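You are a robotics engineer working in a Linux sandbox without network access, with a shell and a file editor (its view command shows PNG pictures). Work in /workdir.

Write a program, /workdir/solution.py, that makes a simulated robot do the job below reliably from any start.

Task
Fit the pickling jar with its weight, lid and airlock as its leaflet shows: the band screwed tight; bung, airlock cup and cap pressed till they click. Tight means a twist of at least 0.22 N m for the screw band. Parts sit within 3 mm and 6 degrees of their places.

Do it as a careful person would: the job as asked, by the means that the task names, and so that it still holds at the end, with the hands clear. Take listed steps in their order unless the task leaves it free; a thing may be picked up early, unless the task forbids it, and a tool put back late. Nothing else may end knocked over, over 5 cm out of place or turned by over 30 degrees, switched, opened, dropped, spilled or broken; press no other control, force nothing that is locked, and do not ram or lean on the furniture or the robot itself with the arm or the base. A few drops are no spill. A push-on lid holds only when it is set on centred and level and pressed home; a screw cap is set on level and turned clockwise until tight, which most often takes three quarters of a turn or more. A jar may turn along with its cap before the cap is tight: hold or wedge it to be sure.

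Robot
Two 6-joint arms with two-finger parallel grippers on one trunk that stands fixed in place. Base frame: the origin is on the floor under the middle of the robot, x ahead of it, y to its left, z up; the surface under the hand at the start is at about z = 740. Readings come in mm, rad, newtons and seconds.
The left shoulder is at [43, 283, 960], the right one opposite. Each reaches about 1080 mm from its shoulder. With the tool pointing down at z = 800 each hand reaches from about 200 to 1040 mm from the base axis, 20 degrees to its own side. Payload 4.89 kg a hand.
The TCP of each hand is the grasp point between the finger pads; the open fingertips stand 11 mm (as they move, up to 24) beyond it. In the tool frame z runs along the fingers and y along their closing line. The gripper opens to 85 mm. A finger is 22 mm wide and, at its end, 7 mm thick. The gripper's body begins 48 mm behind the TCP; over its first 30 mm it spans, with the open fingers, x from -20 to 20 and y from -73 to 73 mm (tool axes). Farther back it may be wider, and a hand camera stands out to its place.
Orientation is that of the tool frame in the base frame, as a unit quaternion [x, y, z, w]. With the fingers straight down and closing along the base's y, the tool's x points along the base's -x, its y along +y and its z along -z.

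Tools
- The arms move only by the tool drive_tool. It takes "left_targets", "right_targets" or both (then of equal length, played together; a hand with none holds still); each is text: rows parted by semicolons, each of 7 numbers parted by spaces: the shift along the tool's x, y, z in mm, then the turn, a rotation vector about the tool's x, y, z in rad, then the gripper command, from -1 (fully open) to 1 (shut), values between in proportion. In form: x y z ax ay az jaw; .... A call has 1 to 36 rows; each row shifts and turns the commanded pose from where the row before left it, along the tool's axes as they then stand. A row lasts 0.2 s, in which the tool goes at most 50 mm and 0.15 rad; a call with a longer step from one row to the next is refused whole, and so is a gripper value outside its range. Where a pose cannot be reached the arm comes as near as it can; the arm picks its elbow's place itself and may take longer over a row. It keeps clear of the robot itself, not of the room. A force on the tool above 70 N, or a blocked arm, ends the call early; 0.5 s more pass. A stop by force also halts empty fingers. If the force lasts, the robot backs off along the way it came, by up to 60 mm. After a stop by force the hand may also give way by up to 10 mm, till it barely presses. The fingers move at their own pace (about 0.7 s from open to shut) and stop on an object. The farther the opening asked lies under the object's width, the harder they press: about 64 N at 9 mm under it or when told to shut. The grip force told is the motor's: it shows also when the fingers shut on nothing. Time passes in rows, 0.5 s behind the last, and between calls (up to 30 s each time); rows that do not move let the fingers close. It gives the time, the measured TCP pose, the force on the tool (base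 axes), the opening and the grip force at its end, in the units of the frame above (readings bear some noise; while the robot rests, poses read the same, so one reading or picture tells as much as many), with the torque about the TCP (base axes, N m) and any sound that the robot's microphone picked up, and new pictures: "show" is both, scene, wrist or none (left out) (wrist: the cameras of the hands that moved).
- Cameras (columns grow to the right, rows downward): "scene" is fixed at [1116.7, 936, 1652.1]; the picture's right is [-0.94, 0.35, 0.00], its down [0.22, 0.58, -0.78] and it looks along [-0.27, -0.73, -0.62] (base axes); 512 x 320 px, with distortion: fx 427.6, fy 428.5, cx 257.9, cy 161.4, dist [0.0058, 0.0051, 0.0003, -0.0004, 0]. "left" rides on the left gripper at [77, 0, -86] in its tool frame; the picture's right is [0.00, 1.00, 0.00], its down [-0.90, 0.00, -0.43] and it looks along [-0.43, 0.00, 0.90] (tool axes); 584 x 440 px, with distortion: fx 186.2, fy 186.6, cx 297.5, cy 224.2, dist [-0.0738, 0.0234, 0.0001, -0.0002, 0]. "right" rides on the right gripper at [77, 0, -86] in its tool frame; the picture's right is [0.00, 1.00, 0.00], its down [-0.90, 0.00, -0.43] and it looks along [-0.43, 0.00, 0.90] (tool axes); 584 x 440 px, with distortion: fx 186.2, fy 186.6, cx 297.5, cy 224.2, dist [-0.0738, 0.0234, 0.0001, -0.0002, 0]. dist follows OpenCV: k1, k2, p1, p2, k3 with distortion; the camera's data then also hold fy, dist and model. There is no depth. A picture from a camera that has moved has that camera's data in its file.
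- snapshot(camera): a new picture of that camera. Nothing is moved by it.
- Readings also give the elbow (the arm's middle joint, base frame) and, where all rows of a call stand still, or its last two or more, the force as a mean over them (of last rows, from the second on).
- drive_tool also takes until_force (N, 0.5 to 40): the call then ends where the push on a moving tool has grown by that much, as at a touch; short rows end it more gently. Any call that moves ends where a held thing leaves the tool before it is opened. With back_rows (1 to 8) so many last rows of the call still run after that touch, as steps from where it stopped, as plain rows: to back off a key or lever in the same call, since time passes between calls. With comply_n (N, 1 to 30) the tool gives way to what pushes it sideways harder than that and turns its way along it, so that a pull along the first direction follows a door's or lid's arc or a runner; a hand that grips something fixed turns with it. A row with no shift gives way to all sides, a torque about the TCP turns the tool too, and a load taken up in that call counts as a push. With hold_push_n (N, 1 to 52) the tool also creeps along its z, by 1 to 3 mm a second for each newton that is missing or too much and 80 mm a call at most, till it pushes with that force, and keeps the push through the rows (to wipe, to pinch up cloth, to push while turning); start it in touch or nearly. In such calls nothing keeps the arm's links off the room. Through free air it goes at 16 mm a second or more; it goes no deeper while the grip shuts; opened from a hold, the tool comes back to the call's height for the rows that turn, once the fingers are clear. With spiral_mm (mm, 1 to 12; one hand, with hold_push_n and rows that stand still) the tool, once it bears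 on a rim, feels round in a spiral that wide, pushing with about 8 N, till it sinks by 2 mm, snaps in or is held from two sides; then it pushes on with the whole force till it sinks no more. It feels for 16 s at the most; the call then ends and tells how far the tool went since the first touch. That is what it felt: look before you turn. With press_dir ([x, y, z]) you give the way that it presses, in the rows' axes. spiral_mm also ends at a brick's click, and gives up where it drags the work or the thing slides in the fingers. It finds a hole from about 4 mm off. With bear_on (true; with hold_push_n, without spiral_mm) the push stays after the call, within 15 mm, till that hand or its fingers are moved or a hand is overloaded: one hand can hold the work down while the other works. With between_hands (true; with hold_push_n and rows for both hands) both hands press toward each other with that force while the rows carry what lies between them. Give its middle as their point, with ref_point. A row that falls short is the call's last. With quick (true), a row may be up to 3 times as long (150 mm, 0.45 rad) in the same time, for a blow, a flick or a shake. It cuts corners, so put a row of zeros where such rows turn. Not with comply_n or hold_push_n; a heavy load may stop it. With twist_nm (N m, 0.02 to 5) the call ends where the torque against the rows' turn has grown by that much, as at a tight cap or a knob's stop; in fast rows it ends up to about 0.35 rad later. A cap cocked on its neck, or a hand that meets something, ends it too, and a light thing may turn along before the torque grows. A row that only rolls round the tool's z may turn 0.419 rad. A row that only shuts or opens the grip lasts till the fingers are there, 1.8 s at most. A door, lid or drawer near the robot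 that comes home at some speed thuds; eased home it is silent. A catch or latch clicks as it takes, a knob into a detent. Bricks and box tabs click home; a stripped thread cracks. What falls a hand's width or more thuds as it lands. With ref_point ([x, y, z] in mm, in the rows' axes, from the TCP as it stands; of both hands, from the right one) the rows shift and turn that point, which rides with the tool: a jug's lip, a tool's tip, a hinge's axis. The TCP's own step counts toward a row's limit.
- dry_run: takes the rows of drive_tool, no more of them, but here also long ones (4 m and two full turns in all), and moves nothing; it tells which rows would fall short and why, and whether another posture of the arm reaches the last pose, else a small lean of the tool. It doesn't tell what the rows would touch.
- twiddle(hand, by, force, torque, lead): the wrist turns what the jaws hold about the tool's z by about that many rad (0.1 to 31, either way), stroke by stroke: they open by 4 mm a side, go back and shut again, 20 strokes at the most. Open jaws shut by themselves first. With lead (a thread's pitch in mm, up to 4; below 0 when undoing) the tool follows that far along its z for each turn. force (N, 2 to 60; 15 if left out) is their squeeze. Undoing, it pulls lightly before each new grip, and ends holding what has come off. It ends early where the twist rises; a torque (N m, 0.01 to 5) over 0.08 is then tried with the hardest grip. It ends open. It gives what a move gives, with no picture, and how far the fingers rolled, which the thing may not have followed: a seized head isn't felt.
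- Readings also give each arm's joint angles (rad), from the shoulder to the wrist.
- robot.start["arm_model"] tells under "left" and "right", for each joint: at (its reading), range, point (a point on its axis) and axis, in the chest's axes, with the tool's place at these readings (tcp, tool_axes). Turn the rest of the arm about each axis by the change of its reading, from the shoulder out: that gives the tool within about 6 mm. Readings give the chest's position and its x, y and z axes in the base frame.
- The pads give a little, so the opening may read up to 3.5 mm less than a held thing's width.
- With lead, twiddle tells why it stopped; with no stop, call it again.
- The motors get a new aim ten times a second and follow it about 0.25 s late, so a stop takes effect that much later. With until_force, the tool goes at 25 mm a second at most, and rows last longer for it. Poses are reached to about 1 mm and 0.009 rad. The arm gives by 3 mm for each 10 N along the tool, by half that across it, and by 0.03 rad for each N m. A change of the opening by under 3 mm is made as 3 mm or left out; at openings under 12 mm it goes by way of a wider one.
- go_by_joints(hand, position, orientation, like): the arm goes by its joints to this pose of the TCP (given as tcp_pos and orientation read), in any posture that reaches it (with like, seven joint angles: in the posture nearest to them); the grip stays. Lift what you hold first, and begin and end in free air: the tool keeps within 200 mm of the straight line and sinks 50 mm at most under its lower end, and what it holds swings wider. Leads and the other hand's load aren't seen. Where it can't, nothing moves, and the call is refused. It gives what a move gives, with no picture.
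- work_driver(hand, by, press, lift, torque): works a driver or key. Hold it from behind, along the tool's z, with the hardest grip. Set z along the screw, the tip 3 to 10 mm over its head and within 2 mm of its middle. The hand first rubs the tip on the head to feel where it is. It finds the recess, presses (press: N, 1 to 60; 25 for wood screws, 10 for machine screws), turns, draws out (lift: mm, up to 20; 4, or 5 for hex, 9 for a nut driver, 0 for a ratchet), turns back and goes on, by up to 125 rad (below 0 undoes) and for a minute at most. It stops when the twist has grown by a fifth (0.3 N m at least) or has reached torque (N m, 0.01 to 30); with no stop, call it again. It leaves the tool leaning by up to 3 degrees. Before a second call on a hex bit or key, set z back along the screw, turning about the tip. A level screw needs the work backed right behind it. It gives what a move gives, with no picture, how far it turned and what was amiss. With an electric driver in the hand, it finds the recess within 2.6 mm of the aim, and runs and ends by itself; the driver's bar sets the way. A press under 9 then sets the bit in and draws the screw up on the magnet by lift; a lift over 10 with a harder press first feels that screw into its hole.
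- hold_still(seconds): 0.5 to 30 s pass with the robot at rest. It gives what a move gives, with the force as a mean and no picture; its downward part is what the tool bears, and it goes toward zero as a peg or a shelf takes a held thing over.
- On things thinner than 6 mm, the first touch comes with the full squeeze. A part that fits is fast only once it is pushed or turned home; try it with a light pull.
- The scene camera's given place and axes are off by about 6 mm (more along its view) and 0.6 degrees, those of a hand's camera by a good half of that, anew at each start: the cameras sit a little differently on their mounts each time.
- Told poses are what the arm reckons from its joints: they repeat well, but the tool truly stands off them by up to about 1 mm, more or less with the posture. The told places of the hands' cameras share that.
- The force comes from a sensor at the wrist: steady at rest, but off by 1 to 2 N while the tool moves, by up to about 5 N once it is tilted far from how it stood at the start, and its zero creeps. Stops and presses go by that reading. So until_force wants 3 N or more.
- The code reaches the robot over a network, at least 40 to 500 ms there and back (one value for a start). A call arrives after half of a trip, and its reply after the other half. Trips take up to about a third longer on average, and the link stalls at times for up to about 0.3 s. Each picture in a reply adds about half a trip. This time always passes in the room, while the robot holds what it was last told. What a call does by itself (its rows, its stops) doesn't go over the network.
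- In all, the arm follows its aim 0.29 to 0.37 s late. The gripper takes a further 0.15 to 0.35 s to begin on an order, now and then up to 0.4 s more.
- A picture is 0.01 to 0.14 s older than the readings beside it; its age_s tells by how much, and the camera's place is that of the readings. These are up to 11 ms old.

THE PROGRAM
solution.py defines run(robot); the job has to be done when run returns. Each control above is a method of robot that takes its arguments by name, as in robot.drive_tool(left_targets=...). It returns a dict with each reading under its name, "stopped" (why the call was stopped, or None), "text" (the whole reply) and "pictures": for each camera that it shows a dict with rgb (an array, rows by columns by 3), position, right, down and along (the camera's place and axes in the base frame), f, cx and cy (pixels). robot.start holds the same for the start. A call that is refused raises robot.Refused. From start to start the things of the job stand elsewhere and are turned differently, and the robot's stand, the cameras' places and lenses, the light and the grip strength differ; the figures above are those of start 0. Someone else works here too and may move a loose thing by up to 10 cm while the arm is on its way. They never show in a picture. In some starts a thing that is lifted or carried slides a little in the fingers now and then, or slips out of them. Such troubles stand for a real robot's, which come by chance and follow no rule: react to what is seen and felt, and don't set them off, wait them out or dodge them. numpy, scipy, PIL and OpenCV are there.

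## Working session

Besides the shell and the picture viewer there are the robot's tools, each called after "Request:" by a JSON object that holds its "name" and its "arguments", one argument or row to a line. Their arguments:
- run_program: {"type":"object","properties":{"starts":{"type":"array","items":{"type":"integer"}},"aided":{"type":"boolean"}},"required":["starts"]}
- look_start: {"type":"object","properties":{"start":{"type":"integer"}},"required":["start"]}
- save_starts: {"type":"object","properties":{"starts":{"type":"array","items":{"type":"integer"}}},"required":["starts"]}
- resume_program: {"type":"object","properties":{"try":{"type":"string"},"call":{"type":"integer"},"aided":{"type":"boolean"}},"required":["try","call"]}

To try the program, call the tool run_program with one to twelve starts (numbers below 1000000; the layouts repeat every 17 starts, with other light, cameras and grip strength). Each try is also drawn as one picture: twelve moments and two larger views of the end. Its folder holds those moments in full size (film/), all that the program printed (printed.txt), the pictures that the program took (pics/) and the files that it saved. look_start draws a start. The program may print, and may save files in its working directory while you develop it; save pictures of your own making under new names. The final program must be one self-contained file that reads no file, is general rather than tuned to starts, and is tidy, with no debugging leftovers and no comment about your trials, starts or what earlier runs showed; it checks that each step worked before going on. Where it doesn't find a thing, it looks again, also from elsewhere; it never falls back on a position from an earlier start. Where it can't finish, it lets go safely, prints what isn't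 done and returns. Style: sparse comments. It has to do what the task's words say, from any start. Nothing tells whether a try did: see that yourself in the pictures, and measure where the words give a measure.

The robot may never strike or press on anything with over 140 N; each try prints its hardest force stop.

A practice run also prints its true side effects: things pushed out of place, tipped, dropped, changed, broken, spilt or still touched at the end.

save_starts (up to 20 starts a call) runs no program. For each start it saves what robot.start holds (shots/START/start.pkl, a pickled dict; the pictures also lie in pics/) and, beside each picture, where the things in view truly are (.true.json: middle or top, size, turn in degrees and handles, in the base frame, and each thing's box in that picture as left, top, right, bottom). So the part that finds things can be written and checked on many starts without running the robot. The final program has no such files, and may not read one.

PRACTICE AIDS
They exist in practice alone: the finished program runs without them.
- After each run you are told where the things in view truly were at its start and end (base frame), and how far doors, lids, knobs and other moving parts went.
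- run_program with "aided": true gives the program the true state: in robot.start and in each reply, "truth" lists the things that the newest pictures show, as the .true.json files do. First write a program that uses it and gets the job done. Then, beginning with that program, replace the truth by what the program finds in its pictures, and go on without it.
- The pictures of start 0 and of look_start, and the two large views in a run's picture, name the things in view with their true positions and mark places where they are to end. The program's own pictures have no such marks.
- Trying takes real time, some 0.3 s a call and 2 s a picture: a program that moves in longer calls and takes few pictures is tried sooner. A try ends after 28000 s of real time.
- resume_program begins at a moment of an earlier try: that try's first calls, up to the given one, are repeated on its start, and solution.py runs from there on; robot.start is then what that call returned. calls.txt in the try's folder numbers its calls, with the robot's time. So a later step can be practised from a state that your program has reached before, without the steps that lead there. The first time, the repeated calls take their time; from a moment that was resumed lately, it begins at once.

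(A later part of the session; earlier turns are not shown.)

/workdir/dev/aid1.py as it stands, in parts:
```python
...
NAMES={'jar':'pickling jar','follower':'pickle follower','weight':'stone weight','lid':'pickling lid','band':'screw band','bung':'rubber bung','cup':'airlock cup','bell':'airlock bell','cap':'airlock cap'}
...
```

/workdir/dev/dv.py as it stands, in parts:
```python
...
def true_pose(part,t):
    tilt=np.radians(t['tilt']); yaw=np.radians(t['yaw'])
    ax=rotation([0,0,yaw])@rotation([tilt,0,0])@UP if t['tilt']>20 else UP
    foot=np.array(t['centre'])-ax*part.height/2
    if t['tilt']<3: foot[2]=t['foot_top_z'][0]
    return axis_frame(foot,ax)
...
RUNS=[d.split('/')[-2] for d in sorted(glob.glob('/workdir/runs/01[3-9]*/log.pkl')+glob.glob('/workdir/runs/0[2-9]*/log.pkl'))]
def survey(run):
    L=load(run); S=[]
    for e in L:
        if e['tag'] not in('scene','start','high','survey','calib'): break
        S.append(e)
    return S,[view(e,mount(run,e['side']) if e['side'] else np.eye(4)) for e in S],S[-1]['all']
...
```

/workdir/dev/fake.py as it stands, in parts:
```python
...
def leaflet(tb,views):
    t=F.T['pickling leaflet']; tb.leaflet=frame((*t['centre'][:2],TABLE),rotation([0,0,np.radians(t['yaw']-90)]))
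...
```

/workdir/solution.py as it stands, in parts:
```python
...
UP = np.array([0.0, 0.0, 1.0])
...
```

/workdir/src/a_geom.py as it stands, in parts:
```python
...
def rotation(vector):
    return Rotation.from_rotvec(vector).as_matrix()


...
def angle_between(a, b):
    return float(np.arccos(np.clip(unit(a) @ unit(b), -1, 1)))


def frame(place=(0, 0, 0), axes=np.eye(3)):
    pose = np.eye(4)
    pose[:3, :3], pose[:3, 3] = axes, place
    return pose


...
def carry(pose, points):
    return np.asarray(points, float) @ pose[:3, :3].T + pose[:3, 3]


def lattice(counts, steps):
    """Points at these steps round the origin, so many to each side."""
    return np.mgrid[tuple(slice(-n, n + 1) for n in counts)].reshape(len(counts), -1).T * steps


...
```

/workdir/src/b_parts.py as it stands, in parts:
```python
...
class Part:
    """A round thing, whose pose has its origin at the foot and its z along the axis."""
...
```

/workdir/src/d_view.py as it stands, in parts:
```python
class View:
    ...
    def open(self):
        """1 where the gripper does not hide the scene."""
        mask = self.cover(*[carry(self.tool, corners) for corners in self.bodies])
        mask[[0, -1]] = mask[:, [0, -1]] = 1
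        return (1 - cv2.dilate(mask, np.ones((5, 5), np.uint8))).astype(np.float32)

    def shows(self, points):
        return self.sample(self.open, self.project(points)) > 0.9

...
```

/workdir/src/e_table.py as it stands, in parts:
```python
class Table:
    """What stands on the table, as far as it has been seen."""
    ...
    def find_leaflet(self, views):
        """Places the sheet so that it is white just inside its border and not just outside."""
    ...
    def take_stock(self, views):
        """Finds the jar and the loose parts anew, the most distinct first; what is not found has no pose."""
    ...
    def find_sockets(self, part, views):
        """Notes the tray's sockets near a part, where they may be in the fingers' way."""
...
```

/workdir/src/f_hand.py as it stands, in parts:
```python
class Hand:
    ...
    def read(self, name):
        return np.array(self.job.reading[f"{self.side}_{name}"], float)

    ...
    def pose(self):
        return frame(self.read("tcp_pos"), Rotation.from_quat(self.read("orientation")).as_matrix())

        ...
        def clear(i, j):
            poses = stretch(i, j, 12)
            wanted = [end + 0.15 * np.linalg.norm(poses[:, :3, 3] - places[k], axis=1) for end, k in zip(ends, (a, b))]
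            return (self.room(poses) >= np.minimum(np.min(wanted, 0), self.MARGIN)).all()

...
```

```bash
cd /workdir && cat src/g_job.py
```

```text
class Job:
    """The steps of the leaflet."""

    TIGHT, PITCH = 0.36, 4
    STANDING = (0, -10, 10, -20, 20, -30, 30, -40)
    LYING = (-45, -60, -75, -90, 90, 75, 60, 45)
    INVERTED = (-135, 135, -150, 150, -120, 120)
    NUDGES = [(0, 0), (0, 0)] + [(r * np.cos(a), r * np.sin(a)) for r in (1.2, 2.4) for a in np.arange(5) * 0.8 * np.pi]
    STATIONS = [(800, 260, 960, yaw, 0) for yaw in (2.2, 1.1, 0, -1.1, -2.2)]
    STATIONS += [(780, 120, 970, 0, -0.2), (900, 160, 950, 0, 0.35), (780, 410, 950, 0, 0)]

    def __init__(self, robot):
        self.robot, self.reading, self.heard = robot, robot.start, ""
        self.table = Table()
        self.jar, *self.parts = self.table.parts
        self.follower, self.weight, self.lid, self.band, self.bung, self.cup, self.bell, self.cap = self.parts
        self.base = dict(zip(self.parts, [self.jar] * 3 + [self.lid] * 2 + [self.bung] + [self.cup] * 2))
        self.hands = left, right = Hand(self, "left"), Hand(self, "right")
        left.other, right.other = right, left
        self.surveys = 0

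    def locate_leaflet(self):
        """The leaflet is the one tall thing in the arms' way; it is looked for from above."""
        views = {hand: [] for hand in self.hands}
        for y in (330, 250):
            for hand in self.hands:
                hand.move(shifted(hand.pose, UP * max(1080 - hand.pose[2, 3], 0)))
                for x, z, lean in ((720, 1090, -0.15), (860, 1080, 0.15)):
                    hand.move(frame((x, hand.sign * y, z), tool_axes(0, lean)))
                    views[hand].append(hand.look())
            self.table.find_leaflet(sum(views.values(), [View(self.robot.start["pictures"]["scene"])]))
            if self.table.leaflet is not None:
                return views
        raise Trouble("the leaflet is not in sight")

    def survey(self):
        """Looks over the whole table, each time from other places; the first time it also calibrates the cameras."""
        first = self.table.leaflet is None
        views = self.locate_leaflet() if first else {hand: [] for hand in self.hands}
        top = max(part.seat + part.height for part in self.parts[:len(self.table.stack)])
        shift = np.array([(0, 0, 0), (-45, 50, 0), (20, -45, 0)][self.surveys % 3]) + max(top - 920, 0) * UP
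        self.surveys += 1
        for hand in self.hands:
            hand.other.park()
            hand.set_opening(FULL_OPENING)
            for *place, yaw, lean in self.STATIONS:
                pose = frame((place + shift) * [1, hand.sign, 1], tool_axes(hand.sign * yaw, lean))
                if hand.can_stand(pose):
                    hand.travel(pose)
                    views[hand].append(hand.look())
            if first:
                hand.mount = find_mount(views[hand])
        self.table.take_stock([View(v.picture, hand.mount, v.tool, v.bodies) for hand in self.hands for v in views[hand]])

    def inspect(self, hand, part, axes):
        """Measures a part from two sides, if possible with the tool's axes as given; returns the views."""
        views = []
        for side in (-1, 1):
            rays = [(side * u, v, 1) for u, v in ((0.3, -0.35), (0.6, -0.1), (0, -0.5), (0.75, 0.15), (0.6, -0.6))]
            spots = [carry(CAMERA, distance * unit(ray)) for distance in (135, 160, 190, 240) for ray in rays]
            turns = [axes] + [tool_axes(yaw, lean) for lean in (0, -0.4, 0.4) for yaw in (0, 1.6, -1.6, 2.7, -2.7)]
            poses = np.array([frame(part.top - turn @ spot, turn) for turn in turns for spot in spots])
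            clear = hand.can_stand(poses) & (hand.lowest(poses) > part.top[2] + 5)
            if clear.any():
                hand.travel(poses[clear.argmax()])
                views.append(hand.look())
        if not views or not self.table.measure(part, views):
            raise Lost(f"the {part.name} is not where it was")
        return views

    def offset(self, part):
        """How far the part is from the jar's axis."""
        return np.linalg.norm((part.middle - self.jar.top)[:2])

    def is_on(self, part):
        """Whether the part has found its way onto the jar, fastened or not."""
        level = part.tilt < (0.35 if part is self.bung else 0.12)
        return level and self.offset(part) < 6 and part.pose[2, 3] < part.entered + 2.5

    def options(self, hand, part, at, hold, opening):
        """Tool poses all round a part that rests at a pose, and what each costs."""
        poses = at @ np.array([frame(axes=rotation(UP * turn)) for turn in np.arange(36) * np.pi / 18]) @ np.linalg.inv(hold)
        rise = max(part.entry + 22 - at[2, 3], 30) if at[2, 3] > TABLE + 80 else 45
        path = np.array([shifted(poses, share * rise * UP) for share in (0, 0.4, 1)])
        centres, radii = hand.balls(path, opening)
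        room = (self.table.distance(centres, part) - radii).min(-1)
        floor = min(carry(at, part.skin())[:, 2].min(), TRAY_FLOOR)
        height = (centres[0, ..., 2] - np.where(radii > 10, radii + 24, radii)).min(-1) - floor
        (q, *_), reachable = hand.arm.joints(path)
        lean = np.arccos(np.clip(-poses[:, 2, 2], -1, 1))
        cost = 2 * np.maximum(10 - room.min(0), 0) + 0.5 * np.maximum(25 - room[-1], 0) + 30 * self.table.clutter(centres[0], radii)
        cost += 10 * lean * (1 + lean) + 6 * np.maximum(-poses[:, 2, 0], 0) + 25 * abs(poses[:, 2, 1])
        cost += np.linalg.norm(q - hand.joints, axis=1) + 20 * np.maximum(abs(q[:, 4] - np.pi / 2) - 0.8, 0)
        return poses, np.where(reachable.all(0) & (room.min(0) > 0) & (height > 1), cost, np.inf)

    def choose(self, part, grip, leans, hands, then=None):
        """The best hand and its pose at the part; with then, the hold must suit that pose of the part too."""
        least, best = np.inf, None
        for hand in hands:
            for hold in map(grip.hold, leans):
                poses, cost = self.options(hand, part, part.pose, hold, grip.width + grip.slack)
                if then is not None and cost.min() < least:
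                    cost = cost + self.options(hand, part, then, hold, grip.width + 5)[1].min()
                if cost.min() < least:
                    least, best = cost.min(), (hand, poses[cost.argmin()])
        if best is None:
            raise Cramped(f"no hand can get at the {part.name}")
        return best

    def reach_for(self, part, grip, leans, opening, then=None):
        """Brings the best hand over the part; returns it and its pose at the part."""
        hand, pose = self.choose(part, grip, leans, self.hands, then)
        hand.other.park()
        hand.set_opening(opening)
        views = self.inspect(hand, part, pose[:3, :3])
        if self.is_on(part):
            part.pose = frame(part.middle - UP * part.height / 2)
        elif part.top[2] < TABLE + 80:
            self.table.find_sockets(part, views)
        pose = self.choose(part, grip, leans, [hand], then)[1]
        hand.travel(shifted(pose, 30 * UP if pose[2, 3] > TABLE + 80 else 45 * UP))
        return hand, pose

    def grasp(self, part, grip, leans, then=None):
        """Closes a hand on the part and returns that hand."""
        hand, pose = self.reach_for(part, grip, leans, grip.width + grip.slack, then)
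        above = carry(part.pose, part.skin())[:, 2].max() - carry(part.pose, UP * grip.height)[2] + grip.inset + 4
        for gap, pace in ((above, 10), (0, 2.5)):
            if hand.follow([shifted(pose, gap * UP)], pace, until_force=4):
                for side in (-1, 1):
                    self.table.note_bump(carry(pose, (0, side * (hand.opening / 2 + 4), fingertip(hand.opening))))
                raise Trouble(f"the fingers met something at the {part.name}")
            if gap and not self.table.confirm(part, hand.look()):
                raise Trouble(f"the {part.name} has been moved")
        hand.settle(pose)
        hand.tare()
        hand.set_opening(grip.width - 10)
        if not hand.opening + 1.2 < hand.read("grip_width") < grip.width + 2.5:
            raise Trouble(f"the fingers missed the {part.name}")
        hand.grip, hand.hold = grip, np.linalg.inv(hand.pose) @ part.pose
        hand.hold[1, 3] = 0
        return hand

    def pick(self, part, grip, leans, then):
        """Lifts the part in a hold that suits its next pose; returns the hand."""
        hand = self.grasp(part, grip, leans, then)
        part.pose, hand.sight = hand.pose @ hand.hold, hand.look()
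        if not self.table.confirm(part, hand.sight):
            raise Trouble(f"the {part.name} sits badly in the fingers")
        hand.load = part
        hand.move(shifted(hand.pose, 45 * UP), pace=15)
        return hand

    def check_hold(self, hand):
        part, view = hand.load, hand.look(at_load=True)
        if drift(part, hand.hold, hand.sight, view) > 0.9:
            score, hold = match_held(part, hand.hold, view)
            if score < 0.35:
                raise Trouble(f"the {part.name} has slid in the fingers")
            hand.hold, hand.sight = hold, view

    def release(self, hand, part):
        hand.load, part.pose = None, hand.pose @ hand.hold
        hand.set_opening(hand.grip.width + hand.grip.slack)
        hand.move(shifted(hand.pose, UP * (part.height - hand.grip.height + 28)), pace=12)

    def set_down(self, hand, goal):
        """Lowers the load until it rests."""
        poses, cost = self.options(hand, hand.load, goal, hand.hold, hand.grip.width + hand.grip.slack)
        pose = poses[cost.argmin()]
        hand.travel(shifted(pose, 45 * UP))
        hand.move(shifted(pose, 14 * UP), pace=10)
        hand.shift(-24 * UP, 1.5, until_force=3.5)
        self.release(hand, hand.load)

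    def leans(self, part):
        return self.STANDING if part.tilt < 0.6 else self.LYING if part.tilt < 2.5 else self.INVERTED

    def lay_clear(self, part):
        """Moves a part that can't go straight to the jar to a bare spot: upright if it can be, else on its side."""
        spot = self.table.bare_spot(part)
        away = 1 if spot[1] > self.jar.top[1] else -1
        lying = [pose for pose in part.rests if abs(pose[2, 2]) < 0.8]
        lying.sort(key=lambda pose: -away * pose[1, 2])
        upright = part.rests[:1] if part is not self.cup else []
        grip, leans = (Grip(7.4, 4, 5), (-90, 90, -135, 135)) if part is self.cup else (part.grip, self.leans(part))
        for goal in upright + lying[::4]:
            try:
                hand = self.pick(part, grip, leans, shifted(goal, spot))
            except Cramped:
                continue
            return self.set_down(hand, shifted(goal, spot))
        raise Cramped(f"no hand can get at the {part.name}")

    def fetch(self, part, seat):
        for _ in range(2):
            try:
                return self.pick(part, part.grip, self.leans(part), seat)
            except Cramped:
                self.lay_clear(part)
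        return self.pick(part, part.grip, self.leans(part), seat)

    def set_on(self, part):
        """Picks the part up and lowers it onto what is already fitted."""
        below = self.base[part]
        seat = frame((*below.top[:2], part.entered))
        hand = self.fetch(part, seat)
        poses, cost = self.options(hand, part, seat, hand.hold, part.grip.width + 5)
        axes = poses[cost.argmin(), :3, :3]
        spin = axes @ hand.hold[:3, :3]
        self.inspect(hand, below, axes)

        def over(height, nudge=(0, 0)):
            return frame((*(below.top[:2] + nudge), height), spin) @ np.linalg.inv(hand.hold)

        hand.travel(over(part.entry + 22))
        for nudge in self.NUDGES:
            hand.move(over(part.entry + 12, nudge), pace=10)
            self.check_hold(hand)
            hand.settle(over(part.entry + 4, nudge), pace=10)
            hand.shift(UP * (part.seat - part.entry - 7), 1.5, until_force=9 if part is self.bung else 3.5)
            if (hand.pose @ hand.hold)[2, 3] < part.entered:
                break
        else:
            hand.shift(UP * (part.entry + 22 - (hand.pose @ hand.hold)[2, 3]), 10)
            raise Trouble(f"the {part.name} does not go in")
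        self.release(hand, part)
        part.pose = frame((*below.top[:2], part.seat + 2))
        if part is not self.follower:
            self.inspect(hand, part, hand.pose[:3, :3])
            if not self.is_on(part):
                raise Trouble(f"the {part.name} sits askew")

    def centre(self, part):
        """Shuts the fingers on the stem crosswise, then circles it, so that the jar's neck nudges the weight to the middle."""
        hand = self.grasp(self.jar, Grip(10, 130, 3.5, 7), (0,))
        hand.set_opening(17)
        pose = hand.pose @ frame(axes=rotation(np.copysign(np.pi / 2, -hand.arm.inward * hand.joints[5]) * UP))
        pose[:2, 3] = self.jar.top[:2]
        hand.settle(pose)
        hand.set_opening(0)
        hand.move(*[shifted(pose, (2.8 * np.cos(a), 2.8 * np.sin(a), 1.5)) for a in np.arange(14) * np.pi / 6], pace=1.6)
        hand.settle(shifted(pose, 1.5 * UP), 1.6)
        hand.shift(-3 * UP, 1, until_force=3.5)
        hand.set_opening(17)
        hand.move(shifted(hand.pose, 35 * UP), pace=12)
        self.table.measure(self.jar, self.inspect(hand, part, hand.pose[:3, :3]))
        if self.offset(part) > 2.5:
            raise Trouble(f"the {part.name} is off the middle")

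    def click_home(self, hand):
        """Presses down until something clicks, and eases off again."""
        for _ in range(24):
            if "snap" in self.heard or hand.force[2] > 53:
                break
            hand.shift([*np.clip(0.1 * hand.force[:2], -0.4, 0.4), -3], 1.5)
        hand.bear(0)

    def press_top(self, part):
        hand, pose = self.reach_for(part, Grip(0, part.height + 1, 0), (0, -10, 10, -20, 20), 0)
        hand.settle(shifted(pose, 7 * UP), 10)
        hand.tare()
        if not hand.shift(-17 * UP, 1.5, until_force=3.5):
            raise Trouble(f"the fingers missed the {part.name}")
        self.click_home(hand)
        hand.shift(25 * UP, 12)
        self.check_fast(hand, part, "snap" in self.heard)

    def press_held(self, part):
        hand = self.grasp(part, part.grip, (0, -10, 10, -20, 20))
        self.click_home(hand)
        self.release(hand, part)
        self.check_fast(hand, part, "snap" in self.heard)

    def regrip(self, hand, turn):
        """Lets go of the band, turns the wrist and takes hold again at the proper height."""
        hand.bear(0)
        hand.set_opening(self.band.grip.width + 10)
        hand.shift(UP * (self.band.seat + 2 - (hand.pose @ hand.hold)[2, 3]), 10)
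        hand.send([(0, 0, 0, 0, 0, turn / 16)] * (16 if turn else 0))
        hand.tare()
        hand.set_opening(self.band.grip.width - 10)

    def tighten(self, hand):
        """Bears down, so that the jar stays put, and turns in small steps; returns the greatest twist."""
        twist = 0
        for push in (17, 17, 17, 23, 29, 35):
            hand.bear(push)
            hand.send([(0, 0, 0, 0, 0, 0.04), np.zeros(6), np.zeros(6)])
            twist = max(twist, hand.torque[2])
            if twist > self.TIGHT or (push > 17 and twist < 0.13):
                break
        hand.bear(0)
        return twist

    def screw(self, band):
        hand = self.grasp(band, band.grip, (0,))
        twist = 0
        for _ in range(6):
            at = hand.arm.inward * hand.joints[5]
            if at > 2:
                self.regrip(hand, -2.75 - at)
                at = -2.75
            hand.bear(7)
            if hand.send([(0, 0, 0.09 * self.PITCH / (2 * np.pi), 0, 0, 0.09)] * int((2.55 - at) / 0.09), twist_nm=0.1):
                self.regrip(hand, 0)
                twist = self.tighten(hand)
                if twist > 0.13:
                    break
        hand.bear(0)
        self.release(hand, band)
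        self.check_fast(hand, band, twist > 0.28)

    def check_fast(self, hand, part, felt):
        """The click or the twist must have been felt, and the part must be seen level at its height."""
        part.pose = frame((*part.middle[:2], part.seat + 1))
        self.inspect(hand, part, hand.pose[:3, :3])
        if not felt or part.pose[2, 3] > part.seat + 3 or part.tilt > 0.105:
            raise Trouble(f"the {part.name} is not fast")

    def let_go(self):
        """Puts back what is held, opens the fingers and lifts the hands."""
        for hand in self.hands:
            if hand.load:
                self.set_down(hand, hand.load.pose)
            elif hand.pose[2, 3] < 1000:
                if hand.read("grip_force") > 3:
                    hand.set_opening(hand.read("grip_width") + 8)
                hand.shift(45 * UP, 12)

    def search(self, part):
        """Looks on the jar if the part may have ended there, and else over the whole table."""
        if self.jar.pose is not None and (part.pose is None or self.offset(part) < 40):
            hand = min(self.hands, key=lambda hand: np.linalg.norm(hand.pose[:3, 3] - self.jar.top))
            part.pose = frame((*self.jar.top[:2], part.seat + 6))
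            with suppress(Lost):
                self.inspect(hand, part, DOWN)
                return
        part.pose = None
        self.survey()

    def attempt(self, part):
        if part.pose is None or self.jar.pose is None:
            raise Lost(f"the {part.name if part.pose is None else 'jar'} is not in sight")
        if not self.is_on(part):
            self.set_on(part)
        if part is self.weight or (part is self.follower and self.offset(part) > 1.2):
            self.centre(part)
        elif part is self.band:
            self.screw(part)
        elif part in (self.bung, self.cap):
            self.press_top(part)
        elif part is self.cup:
            self.press_held(part)

    def fit(self, part):
        self.heard, lost = "", False
        for count in range(1, 8):
            try:
                if count > 1:
                    self.let_go()
                if lost:
                    self.search(part)
                self.attempt(part)
                self.table.stack.append(part)
                return self.table.place(part, part.pose)
            except Trouble as trouble:
                print(f"Trying again: {trouble}.")
                lost = isinstance(trouble, Lost) or count % 3 == 0
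        raise Trouble(f"the {part.name} could not be fitted")


def run(robot):
    job = Job(robot)
    try:
        job.survey()
        for part in job.parts:
            job.fit(part)
        print("The jar is fitted.")
    except (Trouble, robot.Refused) as trouble:
        missing = ", ".join(part.name for part in job.parts if part not in job.table.stack)
        print(f"Stopped: {trouble}. Not fitted: {missing}.")
        with suppress(Trouble, robot.Refused):
            job.let_go()
    if job.table.leaflet is not None:
        for hand in job.hands:
            with suppress(Trouble, robot.Refused):
                hand.park()
```

```bash
cd /workdir && cat dev/fake.py dev/aid2.py dev/build.sh dev/dv.py dev/logs.py
```

```text
"""Kinematic stand-in for the robot: checks the planner on all layouts."""
import sys,pickle,glob,json,numpy as np,time,io,contextlib
sys.path.insert(0,'/workdir/dev'); exec(open('/workdir/dev/dv.py').read())
class Fake:
    class Refused(Exception): pass
    def __init__(s,n):
        s.start=pickle.load(open(f'/workdir/shots/{n}/start.pkl','rb')); T={}
        for f in glob.glob(f'/workdir/shots/{n}/pics/*.true.json'):
            d=json.load(open(f)); d=d if isinstance(d,list) else d.get('things',d)
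            for t in d: T[t['name']]=t
        s.T=T; s.r=dict(s.start); s.rows=s.calls=0; s.tight=99
    def drive_tool(s,left_targets=None,right_targets=None,**k):
        side='left' if left_targets else 'right'; h=s.job.hands[side=='right']; P=h.pose; s.calls+=1
        for row in (left_targets or right_targets).split(';'):
            v=np.array(row.split(),float); assert np.linalg.norm(v[:3])<=50 and np.linalg.norm(v[3:6])<=(.419 if not v[3:5].any() else .1501),v
            P=P@frame(v[:3],rotation(v[3:6])); s.rows+=1
            if abs(v[5])>.05 and not v[3:5].any() and 870<P[2,3]<900:
                c,rad=h.balls(P,h.opening); s.tight=min(s.tight,(s.job.table.leaflet_distance(c)-rad).min())
        r=dict(s.r); r[side+'_tcp_pos']=P[:3,3]; r[side+'_orientation']=Rotation.from_matrix(P[:3,:3]).as_quat()
        r[side+'_joint angles']=np.insert(h.arm.joints(P)[0],2,0); r[side+'_grip_width']=h.opening+9.5; r[side+'_grip_force']=0; r['stopped']=None; r['heard']='snap'; r['time_s']=s.rows*.2
        if k.get('until_force')==3.5 and h.opening==0 and not h.load: r['stopped']='touch'
        s.r=r; return r
def look(h,at_load=False):
    tag=sys._getframe(1).f_code.co_name
    if tag in('pick','check_hold'):
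        P=h.pose; print('  ',tag,sys._getframe(1).f_locals['part'].name,h.side,'roll %.0f'%np.degrees(np.arcsin(P[2,1])),'lean %.0f'%np.degrees(np.arcsin(-P[2,0])),'heading %.0f'%np.degrees(np.arctan2(-P[1,0],-P[0,0])),h.joints.round(2))
    if tag=='inspect':
        part=sys._getframe(1).f_locals['part']; print('   view',part.name,round(np.linalg.norm(carry(h.pose,CAMERA[:3,3])-part.top)))
    return type('V',(),dict(picture=None,tool=None,bodies=None))
Hand.look=look
def leaflet(tb,views):
    t=F.T['pickling leaflet']; tb.leaflet=frame((*t['centre'][:2],TABLE),rotation([0,0,np.radians(t['yaw']-90)]))
def stock(tb,views):
    print('   stations',len(views))
    for p in tb.parts:
        if NAMES[p.name] in F.T: p.pose=true_pose(p,F.T[NAMES[p.name]])
        else: print('TROUBLE unseen',p.name); p.pose=frame((800,0,740))
        if p.name in POSE: p.pose=shifted(frame(axes=rotation(UP*rng.uniform(0,6.3)))@min(p.rests,key=lambda q:abs(np.degrees(np.arccos(q[2,2]))-POSE[p.name])),[*p.middle[:2],carry(p.pose,p.skin())[:,2].min()])
    tb.relief=np.zeros(tb.GRID.shape[:2])
    for n in('jar lid tray','airlock tray'):
        t=F.T.get(n)
        if t: tb.relief+=abs(abs((tb.GRID-[*t['centre'][:2],0])@rotation(UP*np.radians(t['yaw']))).max(-1)-97)<4
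Table.find_leaflet=leaflet; Table.take_stock=stock; Table.measure=Table.confirm=lambda *a:True; Table.find_sockets=lambda *a:None
View=lambda *a:None; find_mount=lambda v:np.eye(4); drift=lambda *a:0
Job.tighten=lambda s,h:1; Job.check_fast=lambda s,h,p,f:s.inspect(h,p,h.pose[:3,:3]); Hand.bear=lambda *a:None
POSE=eval(os.environ.get('POSE','{}')); rng=np.random.default_rng(0)
for n in map(int,sys.argv[2:]):
    F=Fake(n); j=F.job=Job(F); t=time.time(); out=io.StringIO()
    with contextlib.redirect_stdout(out):
        j.survey()
        for p in j.parts:
            try: j.attempt(p)
            except Trouble as e:
                print('TROUBLE',e)
                for h in j.hands: h.load=None; h.shift(60*UP)
                p.pose=frame((*j.jar.top[:2],p.seat))
            j.table.stack.append(p); j.table.place(p,p.pose)
        for h in j.hands: h.park()
    L=out.getvalue().splitlines(); far=[l.split()[1]+l.split()[2] for l in L if ' view' in l and int(l.split()[2])>200]
    print(n,'rows',F.rows,'calls',F.calls,'cpu %.0f'%(time.time()-t),'leaflet %.0f'%F.tight,L[0].split()[1],'picks',sum('pick' in l for l in L),' '.join(far),[l[8:] for l in L if 'TROUBLE' in l])
    for l in L:
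        if 'heading' in l and (sys.argv[1]=='v' or sys.argv[1]=='l' and not ('lean 0 ' in l or 'lean -0 ' in l)): print(l)
import pickle,sys,contextlib,time
NAMES={'jar':'pickling jar','follower':'pickle follower','weight':'stone weight','lid':'pickling lid','band':'screw band','bung':'rubber bung','cup':'airlock cup','bell':'airlock bell','cap':'airlock cap'}
class Capped(BaseException): pass
class Spy:
    CALLS,SECS=1150,1500
    def __init__(s,robot):
        s.r=robot; s.start=robot.start; s.Refused=robot.Refused; s.n=0; s.truth={}; s.log=[]; s.job=None; s.t=0; s.up(robot.start)
        s.keep(robot.start['pictures']['scene'],None,'scene',robot.start)
    def up(s,r):
        for t in r.get('truth') or []: s.truth[t['name']]=t
    def chain(s):
        f=sys._getframe(2); c=[]; part=None
        while f and f.f_code.co_name not in('run','real_run'):
            n=f.f_code.co_name
            if n not in('send','follow','attempt','fit','look','w'): c.append(n)
            if part is None and hasattr(f.f_locals.get('part'),'name') and n!='send': part=f.f_locals['part'].name
            f=f.f_back
        return c,part
    def count(s):
        s.n+=1
        if s.n>s.CALLS or s.t>s.SECS: raise Capped()
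    def drive_tool(s,**k):
        s.count(); r=s.r.drive_tool(**k); s.t=r['time_s']; side='left' if 'left_targets' in k else 'right'; c,p=s.chain(); A=np.array
        print('  c%d %.1f %s %s'%(s.n,s.t,side[0],'<'.join(c[:3])),A(r[side+'_tcp_pos']),'F',A(r[side+'_wrist_force']),'T%.2f'%r[side+'_torque'][2],'w%.1f/%.0f'%(r[side+'_grip_width'],r[side+'_grip_force']),'q%.2f'%r[side+'_joint angles'][6],(r['stopped'] or '')[:40],r.get('heard') or '')
        return r
    def keep(s,p,side,tag,r):
        e=dict(tag=tag,side=side,pic={k:v for k,v in p.items() if k!='rgb'},png=cv2.imencode('.png',p['rgb'])[1],truth=r.get('truth'),all=dict(s.truth),t=s.t,call=s.n)
        if side:
            h=s.job.hands[side=='right']; e.update(pose=h.pose,width=float(h.read('grip_width')),load=h.load and h.load.name,hold=None if h.hold is None else h.hold.copy(),mount=h.mount,poses={q.name:q.pose for q in s.job.table.parts+s.job.table.sockets})
        s.log.append(e)
    def snapshot(s,camera):
        s.count(); r=s.r.snapshot(camera=camera); s.up(r); c,p=s.chain()
        tag={'locate_leaflet':'high','grasp':'approach','pick':'held','check_hold':'over'}.get(c[0],c[0])+(' '+p if p and c[0]!='survey' else '')
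        s.keep(r['pictures'][camera],camera,tag,r); t=s.truth.get(NAMES.get(p))
        print('P%d c%d %.1f %s %s'%(len(s.log)-1,s.n,s.t,camera[0],tag),(t['centre'],t['tilt'],t['foot_top_z']) if t and c[0]!='survey' else '',r.get('heard') or '')
        return r
def err(spy,part,pose):
    t=spy.truth.get(NAMES.get(part.name)); m=carry(pose,UP*part.height/2); tilt=np.degrees(angle_between(pose[:3,2],UP))
    return '%s tilt %.0f'%(m.round(1),tilt)+(' ERR %s %.0f'%((m-t['centre']).round(1),tilt-t['tilt']) if t else '')
real_run=run
def run(robot):
    np.set_printoptions(suppress=True,precision=1,linewidth=200)
    spy=Spy(robot); G=globals(); keep={}
    def wrap(o,n,after):
        f=keep[o if o is not G else None,n]=G[n] if o is G else getattr(o,n)
        def w(*a,**k):
            r=f(*a,**k); after(r,*a); return r
        G.__setitem__(n,w) if o is G else setattr(o,n,w)
    caller=lambda: sys._getframe(3).f_code.co_name
    wrap(Job,'__init__',lambda r,job,_: setattr(spy,'job',job))
    for n in('match_level','match_resting'): wrap(G,n,lambda r,part,*a: caller()!='find' and print('   M',caller(),part.name,'%.2f'%r[0],err(spy,part,r[1])))
    wrap(G,'drift',lambda r,part,hold,a,b: print('   drift %.2f'%r,err(spy,part,b.tool@hold)))
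    wrap(G,'match_held',lambda r,part,hold,v: print('   SLID %.2f'%r[0],(r[1]-hold)[:3,3],err(spy,part,v.tool@r[1])))
    wrap(G,'find_mount',lambda r,v: print('   mount',r[:3,3],rotation_vector(r[:3,:3])*1000))
    wrap(Table,'take_stock',lambda r,t,v: [print('   stock',p.name,None if p.pose is None else err(spy,p,p.pose)) for p in t.parts])
    wrap(Job,'fit',lambda r,job,part: print('FITTED',part.name,spy.t))
    end='END'
    with open('log.txt','w') as f, contextlib.redirect_stdout(f):
        try: real_run(spy)
        except Capped: end='CAPPED'
        except Exception:
            import traceback; end=traceback.format_exc()
        print(end)
    for (o,n),f in keep.items(): G.__setitem__(n,f) if o is None else setattr(o,n,f)
    pickle.dump(spy.log,open('log.pkl','wb'))
    print(' | '.join(l.strip()[14:] if l.startswith('Try') else l.strip() for l in open('log.txt') if l.startswith(('Trying','Stopped','The jar')))[:500],end[-300:],spy.n)
#!/bin/bash
# usage: build.sh [extra dev files]
cd /workdir; python3 - "$@" <<'P'
import glob,sys
open('solution.py','w').write('\n\n\n'.join(open(f).read().strip('\n') for f in sorted(glob.glob('src/*.py'))+sys.argv[1:])+'\n')
P
python3 -c "import ast;ast.parse(open('solution.py').read())"
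import sys,glob,numpy as np,cv2,time
sys.path.insert(0,'/workdir/dev')
from logs import load,pic,rgb,sheet,NAMES
exec('\n\n'.join(open(f).read() for f in sorted(glob.glob('/workdir/src/*.py'))))
np.set_printoptions(suppress=True,precision=2,linewidth=200)
def view(e,mount=np.eye(4),load=False): return View(pic(e),mount,e.get('pose'),(gripper_hulls(e['width']) if e['side'] else [])+([carry(e['hold'],P[e['load']].skin())] if load and e.get('load') else []))
def true_pose(part,t):
    tilt=np.radians(t['tilt']); yaw=np.radians(t['yaw'])
    ax=rotation([0,0,yaw])@rotation([tilt,0,0])@UP if t['tilt']>20 else UP
    foot=np.array(t['centre'])-ax*part.height/2
    if t['tilt']<3: foot[2]=t['foot_top_z'][0]
    return axis_frame(foot,ax)
def truth(e,name,key='truth'):
    T={x['name']:x for x in e['truth']} if key=='truth' else e['all']
    return T.get(NAMES.get(name,name))
def crop(v,part,pose,size=300,draw=True,others=(),span=1.25,dots=None):
    px=v.project(carry(pose,part.skin(24))); c=(px.max(0)+px.min(0))/2; h=max((px.max(0)-px.min(0)).max()/2*span,10); k=size/(2*h)
    A=np.array([[k,0,size/2-k*c[0]],[0,k,size/2-k*c[1]]]); im=cv2.warpAffine(v.rgb,A,(size,size),flags=cv2.INTER_CUBIC).clip(0,255).astype(np.uint8)
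    if draw:
        for p in visible_edges(part,pose,v,others)[1]: cv2.circle(im,tuple(np.round(8*(A@[*p,1])).astype(int)),8,(255,0,255),-1,cv2.LINE_AA,3)
    return im
_M={}
def mount(run,side):
    import os,pickle
    f=f'/workdir/v/mount_{run}_{side}.npy'
    if not os.path.exists(f):
        L=load(run); V=[view(e) for e in L if e['tag'] in('survey','start','calib','high') and e['side']==side]
        np.save(f,find_mount(V))
    return np.load(f)
P={p.name:p for p in make_parts()}
import pickle,os
RUNS=[d.split('/')[-2] for d in sorted(glob.glob('/workdir/runs/01[3-9]*/log.pkl')+glob.glob('/workdir/runs/0[2-9]*/log.pkl'))]
def survey(run):
    L=load(run); S=[]
    for e in L:
        if e['tag'] not in('scene','start','high','survey','calib'): break
        S.append(e)
    return S,[view(e,mount(run,e['side']) if e['side'] else np.eye(4)) for e in S],S[-1]['all']
class Plot:
    def __init__(s,x0,x1,y0,y1,n=520,g=.5):
        s.b=(x0,x1,y0,y1); s.n=n; s.im=np.full((n,n,3),255,np.uint8)
        for v in np.arange(-5,5,g): cv2.line(s.im,s.p(v,y0),s.p(v,y1),(200,)*3 if abs(v)>1e-6 else (0,)*3); cv2.line(s.im,s.p(x0,v),s.p(x1,v),(200,)*3 if abs(v)>1e-6 else (0,)*3)
    def p(s,x,y): x0,x1,y0,y1=s.b; return int((x-x0)/(x1-x0)*s.n),int((y1-y)/(y1-y0)*s.n)
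    def dot(s,x,y,c,r=2): cv2.circle(s.im,s.p(x,y),r,c,-1)
COL=dict(jar=(128,128,0),follower=(0,180,0),weight=(0,0,0),lid=(0,220,220),band=(140,70,20),bung=(255,0,0),cup=(255,0,255),bell=(0,0,255),cap=(230,210,0))
import sys,pickle,numpy as np,cv2,glob
NAMES={'jar':'pickling jar','follower':'pickle follower','weight':'stone weight','lid':'pickling lid','band':'screw band','bung':'rubber bung','cup':'airlock cup','bell':'airlock bell','cap':'airlock cap'}
def load(run):
    L=pickle.load(open(glob.glob(f'/workdir/runs/*{run}*/log.pkl')[-1],'rb'))
    return L
def rgb(e): return cv2.imdecode(e['png'],1)
def pic(e): return dict(e['pic'],rgb=rgb(e))
def sheet(ims,out,cols=6,labels=None):
    h,w=ims[0].shape[:2]; M=np.zeros((h*((len(ims)+cols-1)//cols),w*min(cols,len(ims)),3),np.uint8)
    for j,im in enumerate(ims):
        im=np.ascontiguousarray(im)
        if labels: cv2.putText(im,str(labels[j]),(3,12),0,0.42,(255,0,255),1,cv2.LINE_AA)
        M[h*(j//cols):h*(j//cols+1),w*(j%cols):w*(j%cols+1)]=im
    cv2.imwrite(out,M[...,::-1])
if __name__=='__main__':
    np.set_printoptions(suppress=True,precision=1)
    if sys.argv[1]=='held':
        for run in sys.argv[2:]:
            for i,e in enumerate(load(run)):
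                if e.get('load'):
                    t={x['name']:x for x in e['truth']}.get(NAMES[e['load']])
                    if t: print(run,i,e['t'],e['tag'],e['load'],(np.linalg.inv(e['pose'])@[*t['centre'],1])[:3],t['tilt'],e['width'])
    else:
        L=load(sys.argv[2]); x0,y0,x1,y1=map(int,sys.argv[3].split(',')); sc=float(sys.argv[4]); I=list(map(int,sys.argv[6:]))
        sheet([cv2.resize(rgb(L[i])[y0:y1,x0:x1],None,fx=sc,fy=sc,interpolation=cv2.INTER_CUBIC) for i in I],'/workdir/v/m1.png',int(sys.argv[5]),['%d %s'%(i,L[i]['tag']) for i in I])
```

```bash
cd /workdir && export OMP_NUM_THREADS=1 OPENBLAS_NUM_THREADS=1 && sed -i "s/sys._getframe(1).f_locals\['part'\].name,h.side,'roll/(h.load or sys._getframe(1).f_locals['part']).name,h.side,'roll/" dev/fake.py && (timeout 500 python3 dev/fake.py q 0 1 2 3 4 5 6 7 8 > /tmp/f1.txt 2>&1 & timeout 500 python3 dev/fake.py q 9 10 11 12 13 14 15 16 > /tmp/f2.txt 2>&1; wait); cat /tmp/f1.txt /tmp/f2.txt
```

```text
0 rows 2017 calls 276 cpu 4 leaflet 99 20 picks 8 jar240 []
1 rows 1654 calls 271 cpu 4 leaflet 99 20 picks 8 bung240 cup240 []
2 rows 1622 calls 269 cpu 4 leaflet 99 20 picks 8 cup240 []
3 rows 1634 calls 269 cpu 4 leaflet 99 20 picks 8 bung240 []
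4 rows 1625 calls 269 cpu 4 leaflet 81 20 picks 8 cup240 []
5 rows 1528 calls 269 cpu 5 leaflet 99 20 picks 8  []
6 rows 1545 calls 269 cpu 6 leaflet 97 20 picks 8  []
7 rows 1803 calls 269 cpu 4 leaflet 86 20 picks 8 jar240 jar240 jar240 jar240 lid240 []
8 rows 1607 calls 269 cpu 5 leaflet 99 20 picks 8 bung240 []
9 rows 1962 calls 287 cpu 5 leaflet 92 20 picks 9 jar240 jar240 cup240 cup240 cup240 []
10 rows 1728 calls 271 cpu 4 leaflet 99 20 picks 8 bung240 cup240 cup240 []
11 rows 1674 calls 271 cpu 4 leaflet 99 20 picks 8 cap240 []
12 rows 1678 calls 284 cpu 5 leaflet 99 20 picks 9 cup240 cup240 []
13 rows 1599 calls 269 cpu 4 leaflet 99 20 picks 8  []
14 rows 1961 calls 273 cpu 5 leaflet 86 20 picks 8 jar240 jar240 jar240 jar240 []
15 rows 1597 calls 269 cpu 5 leaflet 99 20 picks 8 bung240 []
16 rows 1598 calls 269 cpu 5 leaflet 99 20 picks 8  []
```

```bash
cd /workdir && export OMP_NUM_THREADS=1 OPENBLAS_NUM_THREADS=1 && (POSE="{'follower':75,'weight':90,'lid':70,'band':180,'bung':90,'bell':90,'cap':180}" timeout 550 python3 dev/fake.py q 0 2 4 6 8 10 > /tmp/f1.txt 2>&1 & POSE="{'follower':75,'lid':180,'band':90,'bung':180,'bell':180,'cap':90,'cup':180}" timeout 550 python3 dev/fake.py q 1 3 5 7 9 11 > /tmp/f2.txt 2>&1; wait); cat /tmp/f1.txt /tmp/f2.txt; cat /tmp/d3.py
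```

```text
0 rows 1028 calls 146 cpu 5 leaflet 99 20 picks 4 jar240 cup240 ['no hand can get at the follower', 'no hand can get at the band', 'no hand can get at the bung', 'no hand can get at the cap']
2 rows 1125 calls 171 cpu 5 leaflet 99 20 picks 5 lid240 bung240 cup240 ['no hand can get at the follower', 'no hand can get at the band', 'no hand can get at the cap']
4 rows 1089 calls 170 cpu 4 leaflet 86 20 picks 5 lid240 cup240 cup240 ['no hand can get at the follower', 'no hand can get at the band', 'no hand can get at the cap']
6 rows 1050 calls 170 cpu 4 leaflet 98 20 picks 5 jar240 lid240 bung240 ['no hand can get at the follower', 'no hand can get at the band', 'no hand can get at the cap']
8 rows 1114 calls 170 cpu 5 leaflet 99 20 picks 5 jar240 jar240 lid240 bung240 cup240 ['no hand can get at the follower', 'no hand can get at the band', 'no hand can get at the cap']
10 rows 1130 calls 171 cpu 5 leaflet 99 20 picks 5 jar240 lid240 bung240 cup240 cup240 ['no hand can get at the follower', 'no hand can get at the band', 'no hand can get at the cap']
1 rows 1251 calls 177 cpu 5 leaflet 99 20 picks 4 cap240 ['no hand can get at the follower', 'no hand can get at the lid', 'no hand can get at the bung', 'no clear way for the left arm', 'no hand can get at the bell']
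3 rows 1405 calls 211 cpu 6 leaflet 99 20 picks 5 band240 cup240 ['no hand can get at the follower', 'no hand can get at the lid', 'no hand can get at the bung', 'no hand can get at the bell']
5 rows 1435 calls 213 cpu 8 leaflet 99 20 picks 5 bung240 ['no hand can get at the follower', 'no hand can get at the lid', 'no hand can get at the bung', 'no hand can get at the bell']
7 rows 1403 calls 185 cpu 5 leaflet 86 20 picks 4 jar240 jar240 band240 ['no hand can get at the follower', 'no hand can get at the lid', 'no hand can get at the bung', 'no hand can get at the bell', 'no hand can get at the cap']
9 rows 1697 calls 217 cpu 6 leaflet 99 20 picks 5 bung240 ['no hand can get at the follower', 'no hand can get at the lid', 'no hand can get at the bung', 'no hand can get at the bell']
11 rows 1430 calls 213 cpu 6 leaflet 99 20 picks 5  ['no hand can get at the follower', 'no hand can get at the lid', 'no hand can get at the bung', 'no hand can get at the bell']
exec(open('/workdir/dev/dv.py').read())
if 0:
    for p in P.values(): print(p.name,round(p.centre,1),sorted({round(np.degrees(angle_between(r[:3,2],UP))) for r in p.rests}),end='; ')
    print()
for run in RUNS[int(sys.argv[1])::int(sys.argv[2])]:
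    S,V,T=survey(run); tb=Table(); t0=time.time()
    H=[v for e,v in zip(S,V) if e['tag'] in('scene','high')] if '013' not in run else [V[i] for i in(0,3,4,7,8)]
    sc=tb.find_leaflet(H); t=T['pickling leaflet']
    out='%s leaf %.2f %s'%(run[-3:],sc,(tb.leaflet[:2,3]-t['centre'][:2]).round().astype(int))
    W=[v for e,v in zip(S,V) if e['tag'] not in('scene','start')]; low=tb.overhead(W)
    D={p.name:p for p in tb.parts+tb.sockets}
    for n in ('jar','bell','bung','cap','follower','lid','weight','band','cup'):
        p=D[n]; LOG.clear(); tb.find(p,W,low,0.1); ok=p.pose is not None
        if n in NAMES:
            tp=true_pose(p,T[NAMES[n]]); c=carry(tp,UP*p.height/2)
            good=[l[3]-l[4]/2 for l in LOG if np.linalg.norm(l[2]-c)<8]; bad=[l[3]-l[4]/2 for l in LOG if np.linalg.norm(l[2]-c)>=8]
            err=np.linalg.norm(p.middle-c) if ok else -1; ang=np.degrees(angle_between(p.pose[:3,2],tp[:3,2])) if ok else 0
            out+=('' if max(good+[0])>.6 else ' |%s %.0f/%.0f'%(n[:3],100*max(good+[0]),100*max(bad+[0])))+(' %sERR%.0f,%.0f'%(n[:3],err,ang) if not(0<=err<4 and ang<6) else '')
        else:
            t=T['airlock tray']; out+=' |%s %s'%(n[0],[int(100*(l[3]-l[4]/2)) for l in LOG if not l[1]][:3])+(str(((p.pose[:3,3]-[*t['centre'][:2],746])@rotation(UP*np.radians(t['yaw']))).round().astype(int)) if ok else '')
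    t=T['airlock tray']; R=rotation(UP*np.radians(t['yaw']))
    for k,off in enumerate(([48,48,0],[-48,-47,0])):
        c=np.array([*t['centre'][:2],746])+R@off; q=Part('q',None,[(0,0),(1,0),(1,1)]); q.pose=frame(c+[25,20,0]); LOG.clear()
        near=sorted(W,key=lambda v: np.linalg.norm(v.pose[:3,3]-c)-500*v.shows(c+lattice((1,1,0),30)).mean())[:2]
        tb.find_sockets(q,near); out+=' |S'+' '.join('%.0f@%.0f,%.0f'%(100*l[1],np.linalg.norm((l[2][:3,3]-c)[:2]),l[2][2,3]-746) for l in LOG)
    print(out,'%.0fs'%(time.time()-t0),flush=True)
```

```bash
cd /workdir && export OMP_NUM_THREADS=1 OPENBLAS_NUM_THREADS=1 && cat > dev/t_stock.py <<'E'
exec(open('/workdir/dev/dv.py').read())
LOG=[]; _mr=match_resting
def match_resting(part,*a):
    r=_mr(part,*a); LOG.append((part.name,r[0],carry(r[1],UP*part.height/2))); return r
for run in RUNS[int(sys.argv[1])::int(sys.argv[2])]:
    S,V,T=survey(run); tb=Table(); t0=time.time(); LOG.clear()
    H=[v for e,v in zip(S,V) if e['tag'] in('scene','high')] if '013' not in run else [V[i] for i in(0,3,4,7,8)]
    tb.find_leaflet(H); t=T['pickling leaflet']
    out='%s leaf %s'%(run[-3:],(tb.leaflet[:2,3]-t['centre'][:2]).round().astype(int))
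    W=[v for e,v in zip(S,V) if e['tag'] not in('scene','start')]; tb.take_stock(W)
    for p in tb.parts:
        n=p.name; ok=p.pose is not None; tp=true_pose(p,T[NAMES[n]]); c=carry(tp,UP*p.height/2)
        good=[l[1] for l in LOG if l[0]==n and np.linalg.norm(l[2]-c)<8]; bad=[l[1] for l in LOG if l[0]==n and np.linalg.norm(l[2]-c)>=8]
        err=np.linalg.norm(p.middle-c) if ok else -1; ang=np.degrees(angle_between(p.pose[:3,2],tp[:3,2])) if ok else 0
        out+=('' if max(good+[0])>.65 else ' |%s %.0f/%.0f'%(n[:3],100*max(good+[0]),100*max(bad+[0])))+(' %sERR%.0f,%.0f'%(n[:3],err,ang) if not(0<=err<4 and ang<6) else '')
    t=T['airlock tray']; R=rotation(UP*np.radians(t['yaw']))
    for k,off in enumerate(([48,48,0],[-48,-47,0])):
        c=np.array([*t['centre'][:2],746])+R@off; q=Part('q',None,[(0,0),(1,0),(1,1)]); q.pose=frame(c+[25,20,0]); LOG.clear()
        near=sorted(W,key=lambda v: np.linalg.norm(v.pose[:3,3]-c)-500*v.shows(c+lattice((1,1,0),30)).mean())[:2]
        tb.find_sockets(q,near); out+=' |S'+' '.join('%.0f@%.0f'%(100*l[1],np.linalg.norm((l[2]-c)[:2])) for l in LOG)
    print(out,'heap',len(tb.heaps),'%.0fs'%(time.time()-t0),flush=True)
E
(timeout 550 python3 dev/t_stock.py 0 2 > /tmp/f1.txt 2>&1 & timeout 550 python3 dev/t_stock.py 1 2 > /tmp/f2.txt 2>&1; wait); cat /tmp/f1.txt /tmp/f2.txt
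```

```text
102 leaf [1 1] |cup 63/0 |S46@4 60@1 |S88@1 64@2 heap 936 17s
111 leaf [-2  1] |cup 50/30 |S43@1 63@2 |S80@1 57@4 heap 2439 27s
205 leaf [-3 -5] |wei 62/0 |cup 55/22 cupERR2,90 |S47@7 64@3 |S82@0 66@3 heap 1383 17s
208 leaf [ 2 -5] |wei 55/34 |cup 62/17 cupERR1,179 |S55@1 65@2 |S89@2 67@2 heap 1105 23s
211 leaf [ 0 -3] |jar 63/12 |cup 64/0 |S47@27 53@2 |S16@32 14@29 heap 1060 16s
213 leaf [0 3] |wei 64/10 |cup 50/35 |S55@0 60@2 |S75@0 61@3 heap 1011 19s
218 leaf [0 3] |jar 64/8 |wei 57/0 |cup 59/49 |S37@4 53@2 |S92@1 63@4 heap 1128 14s
103 leaf [-3 -3] |cup 57/23 cupERR1,89 |S48@4 69@2 |S84@1 57@4 heap 1263 21s
204 leaf [-1  1] |jar 62/13 |wei 65/0 |cup 57/29 cupERR4,3 |S35@5 51@2 |S89@1 64@3 heap 1032 29s
207 leaf [-3 -2] |cup 54/34 |S38@5 57@1 |S81@1 62@4 heap 1105 17s
209 leaf [-3 -1] |wei 65/0 |S17@39 24@10 |S88@1 55@4 heap 1256 15s
212 leaf [ 0 -1] |wei 61/0 bunERR1,6 |cup 55/36 cupERR1,9 |S56@66 61@1 |S92@1 62@3 heap 3072 21s
216 leaf [-1  4] |jar 65/0 |wei 59/0 |cup 55/23 |S39@4 60@1 |S91@2 61@4 heap 1180 17s
```

```bash
cd /workdir && sed 's/CALLS,SECS=1150,1500/CALLS,SECS=125,1500/' dev/aid2.py > /tmp/aid_short.py && dev/build.sh /tmp/aid_short.py
```

```text
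(no output)
```

Request:
{"name": "run_program", "arguments": {
  "starts": [307],
  "aided": true
}}

```text
start 307: the program ran to its end; ended at 232 s after 125 calls; force stops 0; side effects: pj weight is still touched; picture: runs/015_start307/film.png
truly, at the start (base frame, mm): pickling jar middle [682.0, -64.0, 807.0], turned -108.0 degrees; pickle follower middle [788.0, -213.0, 766.0], turned -56.0 degrees; stone weight middle [677.0, -352.0, 759.0], turned -142.0 degrees; pickling lid middle [673.0, -233.0, 756.0], turned 90.0 degrees; airlock bell middle [641.0, 76.0, 766.0], turned -152.0 degrees; screw band middle [767.0, -327.0, 754.0], turned 0.0 degrees; rubber bung middle [706.0, 97.0, 756.0], turned 132.0 degrees; airlock cup middle [715.0, 183.0, 763.0], turned 57.0 degrees; airlock cap middle [869.0, 173.0, 746.0], turned 13.0 degrees; pickling leaflet middle [475.0, -79.0, 873.0], turned 94.0 degrees; airlock tray middle [720.0, 120.0, 751.0], turned 90.0 degrees; jar lid tray middle [720.0, -280.0, 746.0], turned 90.0 degrees
truly, at the end (base frame, mm): pickling jar middle [682.0, -64.0, 807.0], turned -108.0 degrees; pickle follower middle [682.0, -64.0, 852.0], turned -47.0 degrees; stone weight middle [676.0, -352.0, 804.0], turned -142.0 degrees; pickling lid middle [673.0, -233.0, 756.0], turned 90.0 degrees; airlock bell middle [641.0, 76.0, 766.0], turned -152.0 degrees; screw band middle [767.0, -327.0, 754.0], turned 0.0 degrees; rubber bung middle [706.0, 97.0, 756.0], turned 132.0 degrees; airlock cup middle [715.0, 183.0, 763.0], turned 57.0 degrees; airlock cap middle [869.0, 173.0, 746.0], turned 13.0 degrees; jar lid tray middle [720.0, -280.0, 746.0], turned 90.0 degrees; green t-shirt middle [641.0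, -562.0, 772.0], its own corners (two of the hem, then the upper outer ends) [[645.0, -641.0, 741.0], [637.0, -569.0, 741.0], [739.0, -513.0, 741.0], [564.0, -617.0, 741.0]], the middle of its top edge [663.0, -478.0, 745.0], 21% lying open; pickling leaflet middle [475.0, -79.0, 873.0], turned 94.0 degrees
the jar is not in sight. CAPPED 126
```

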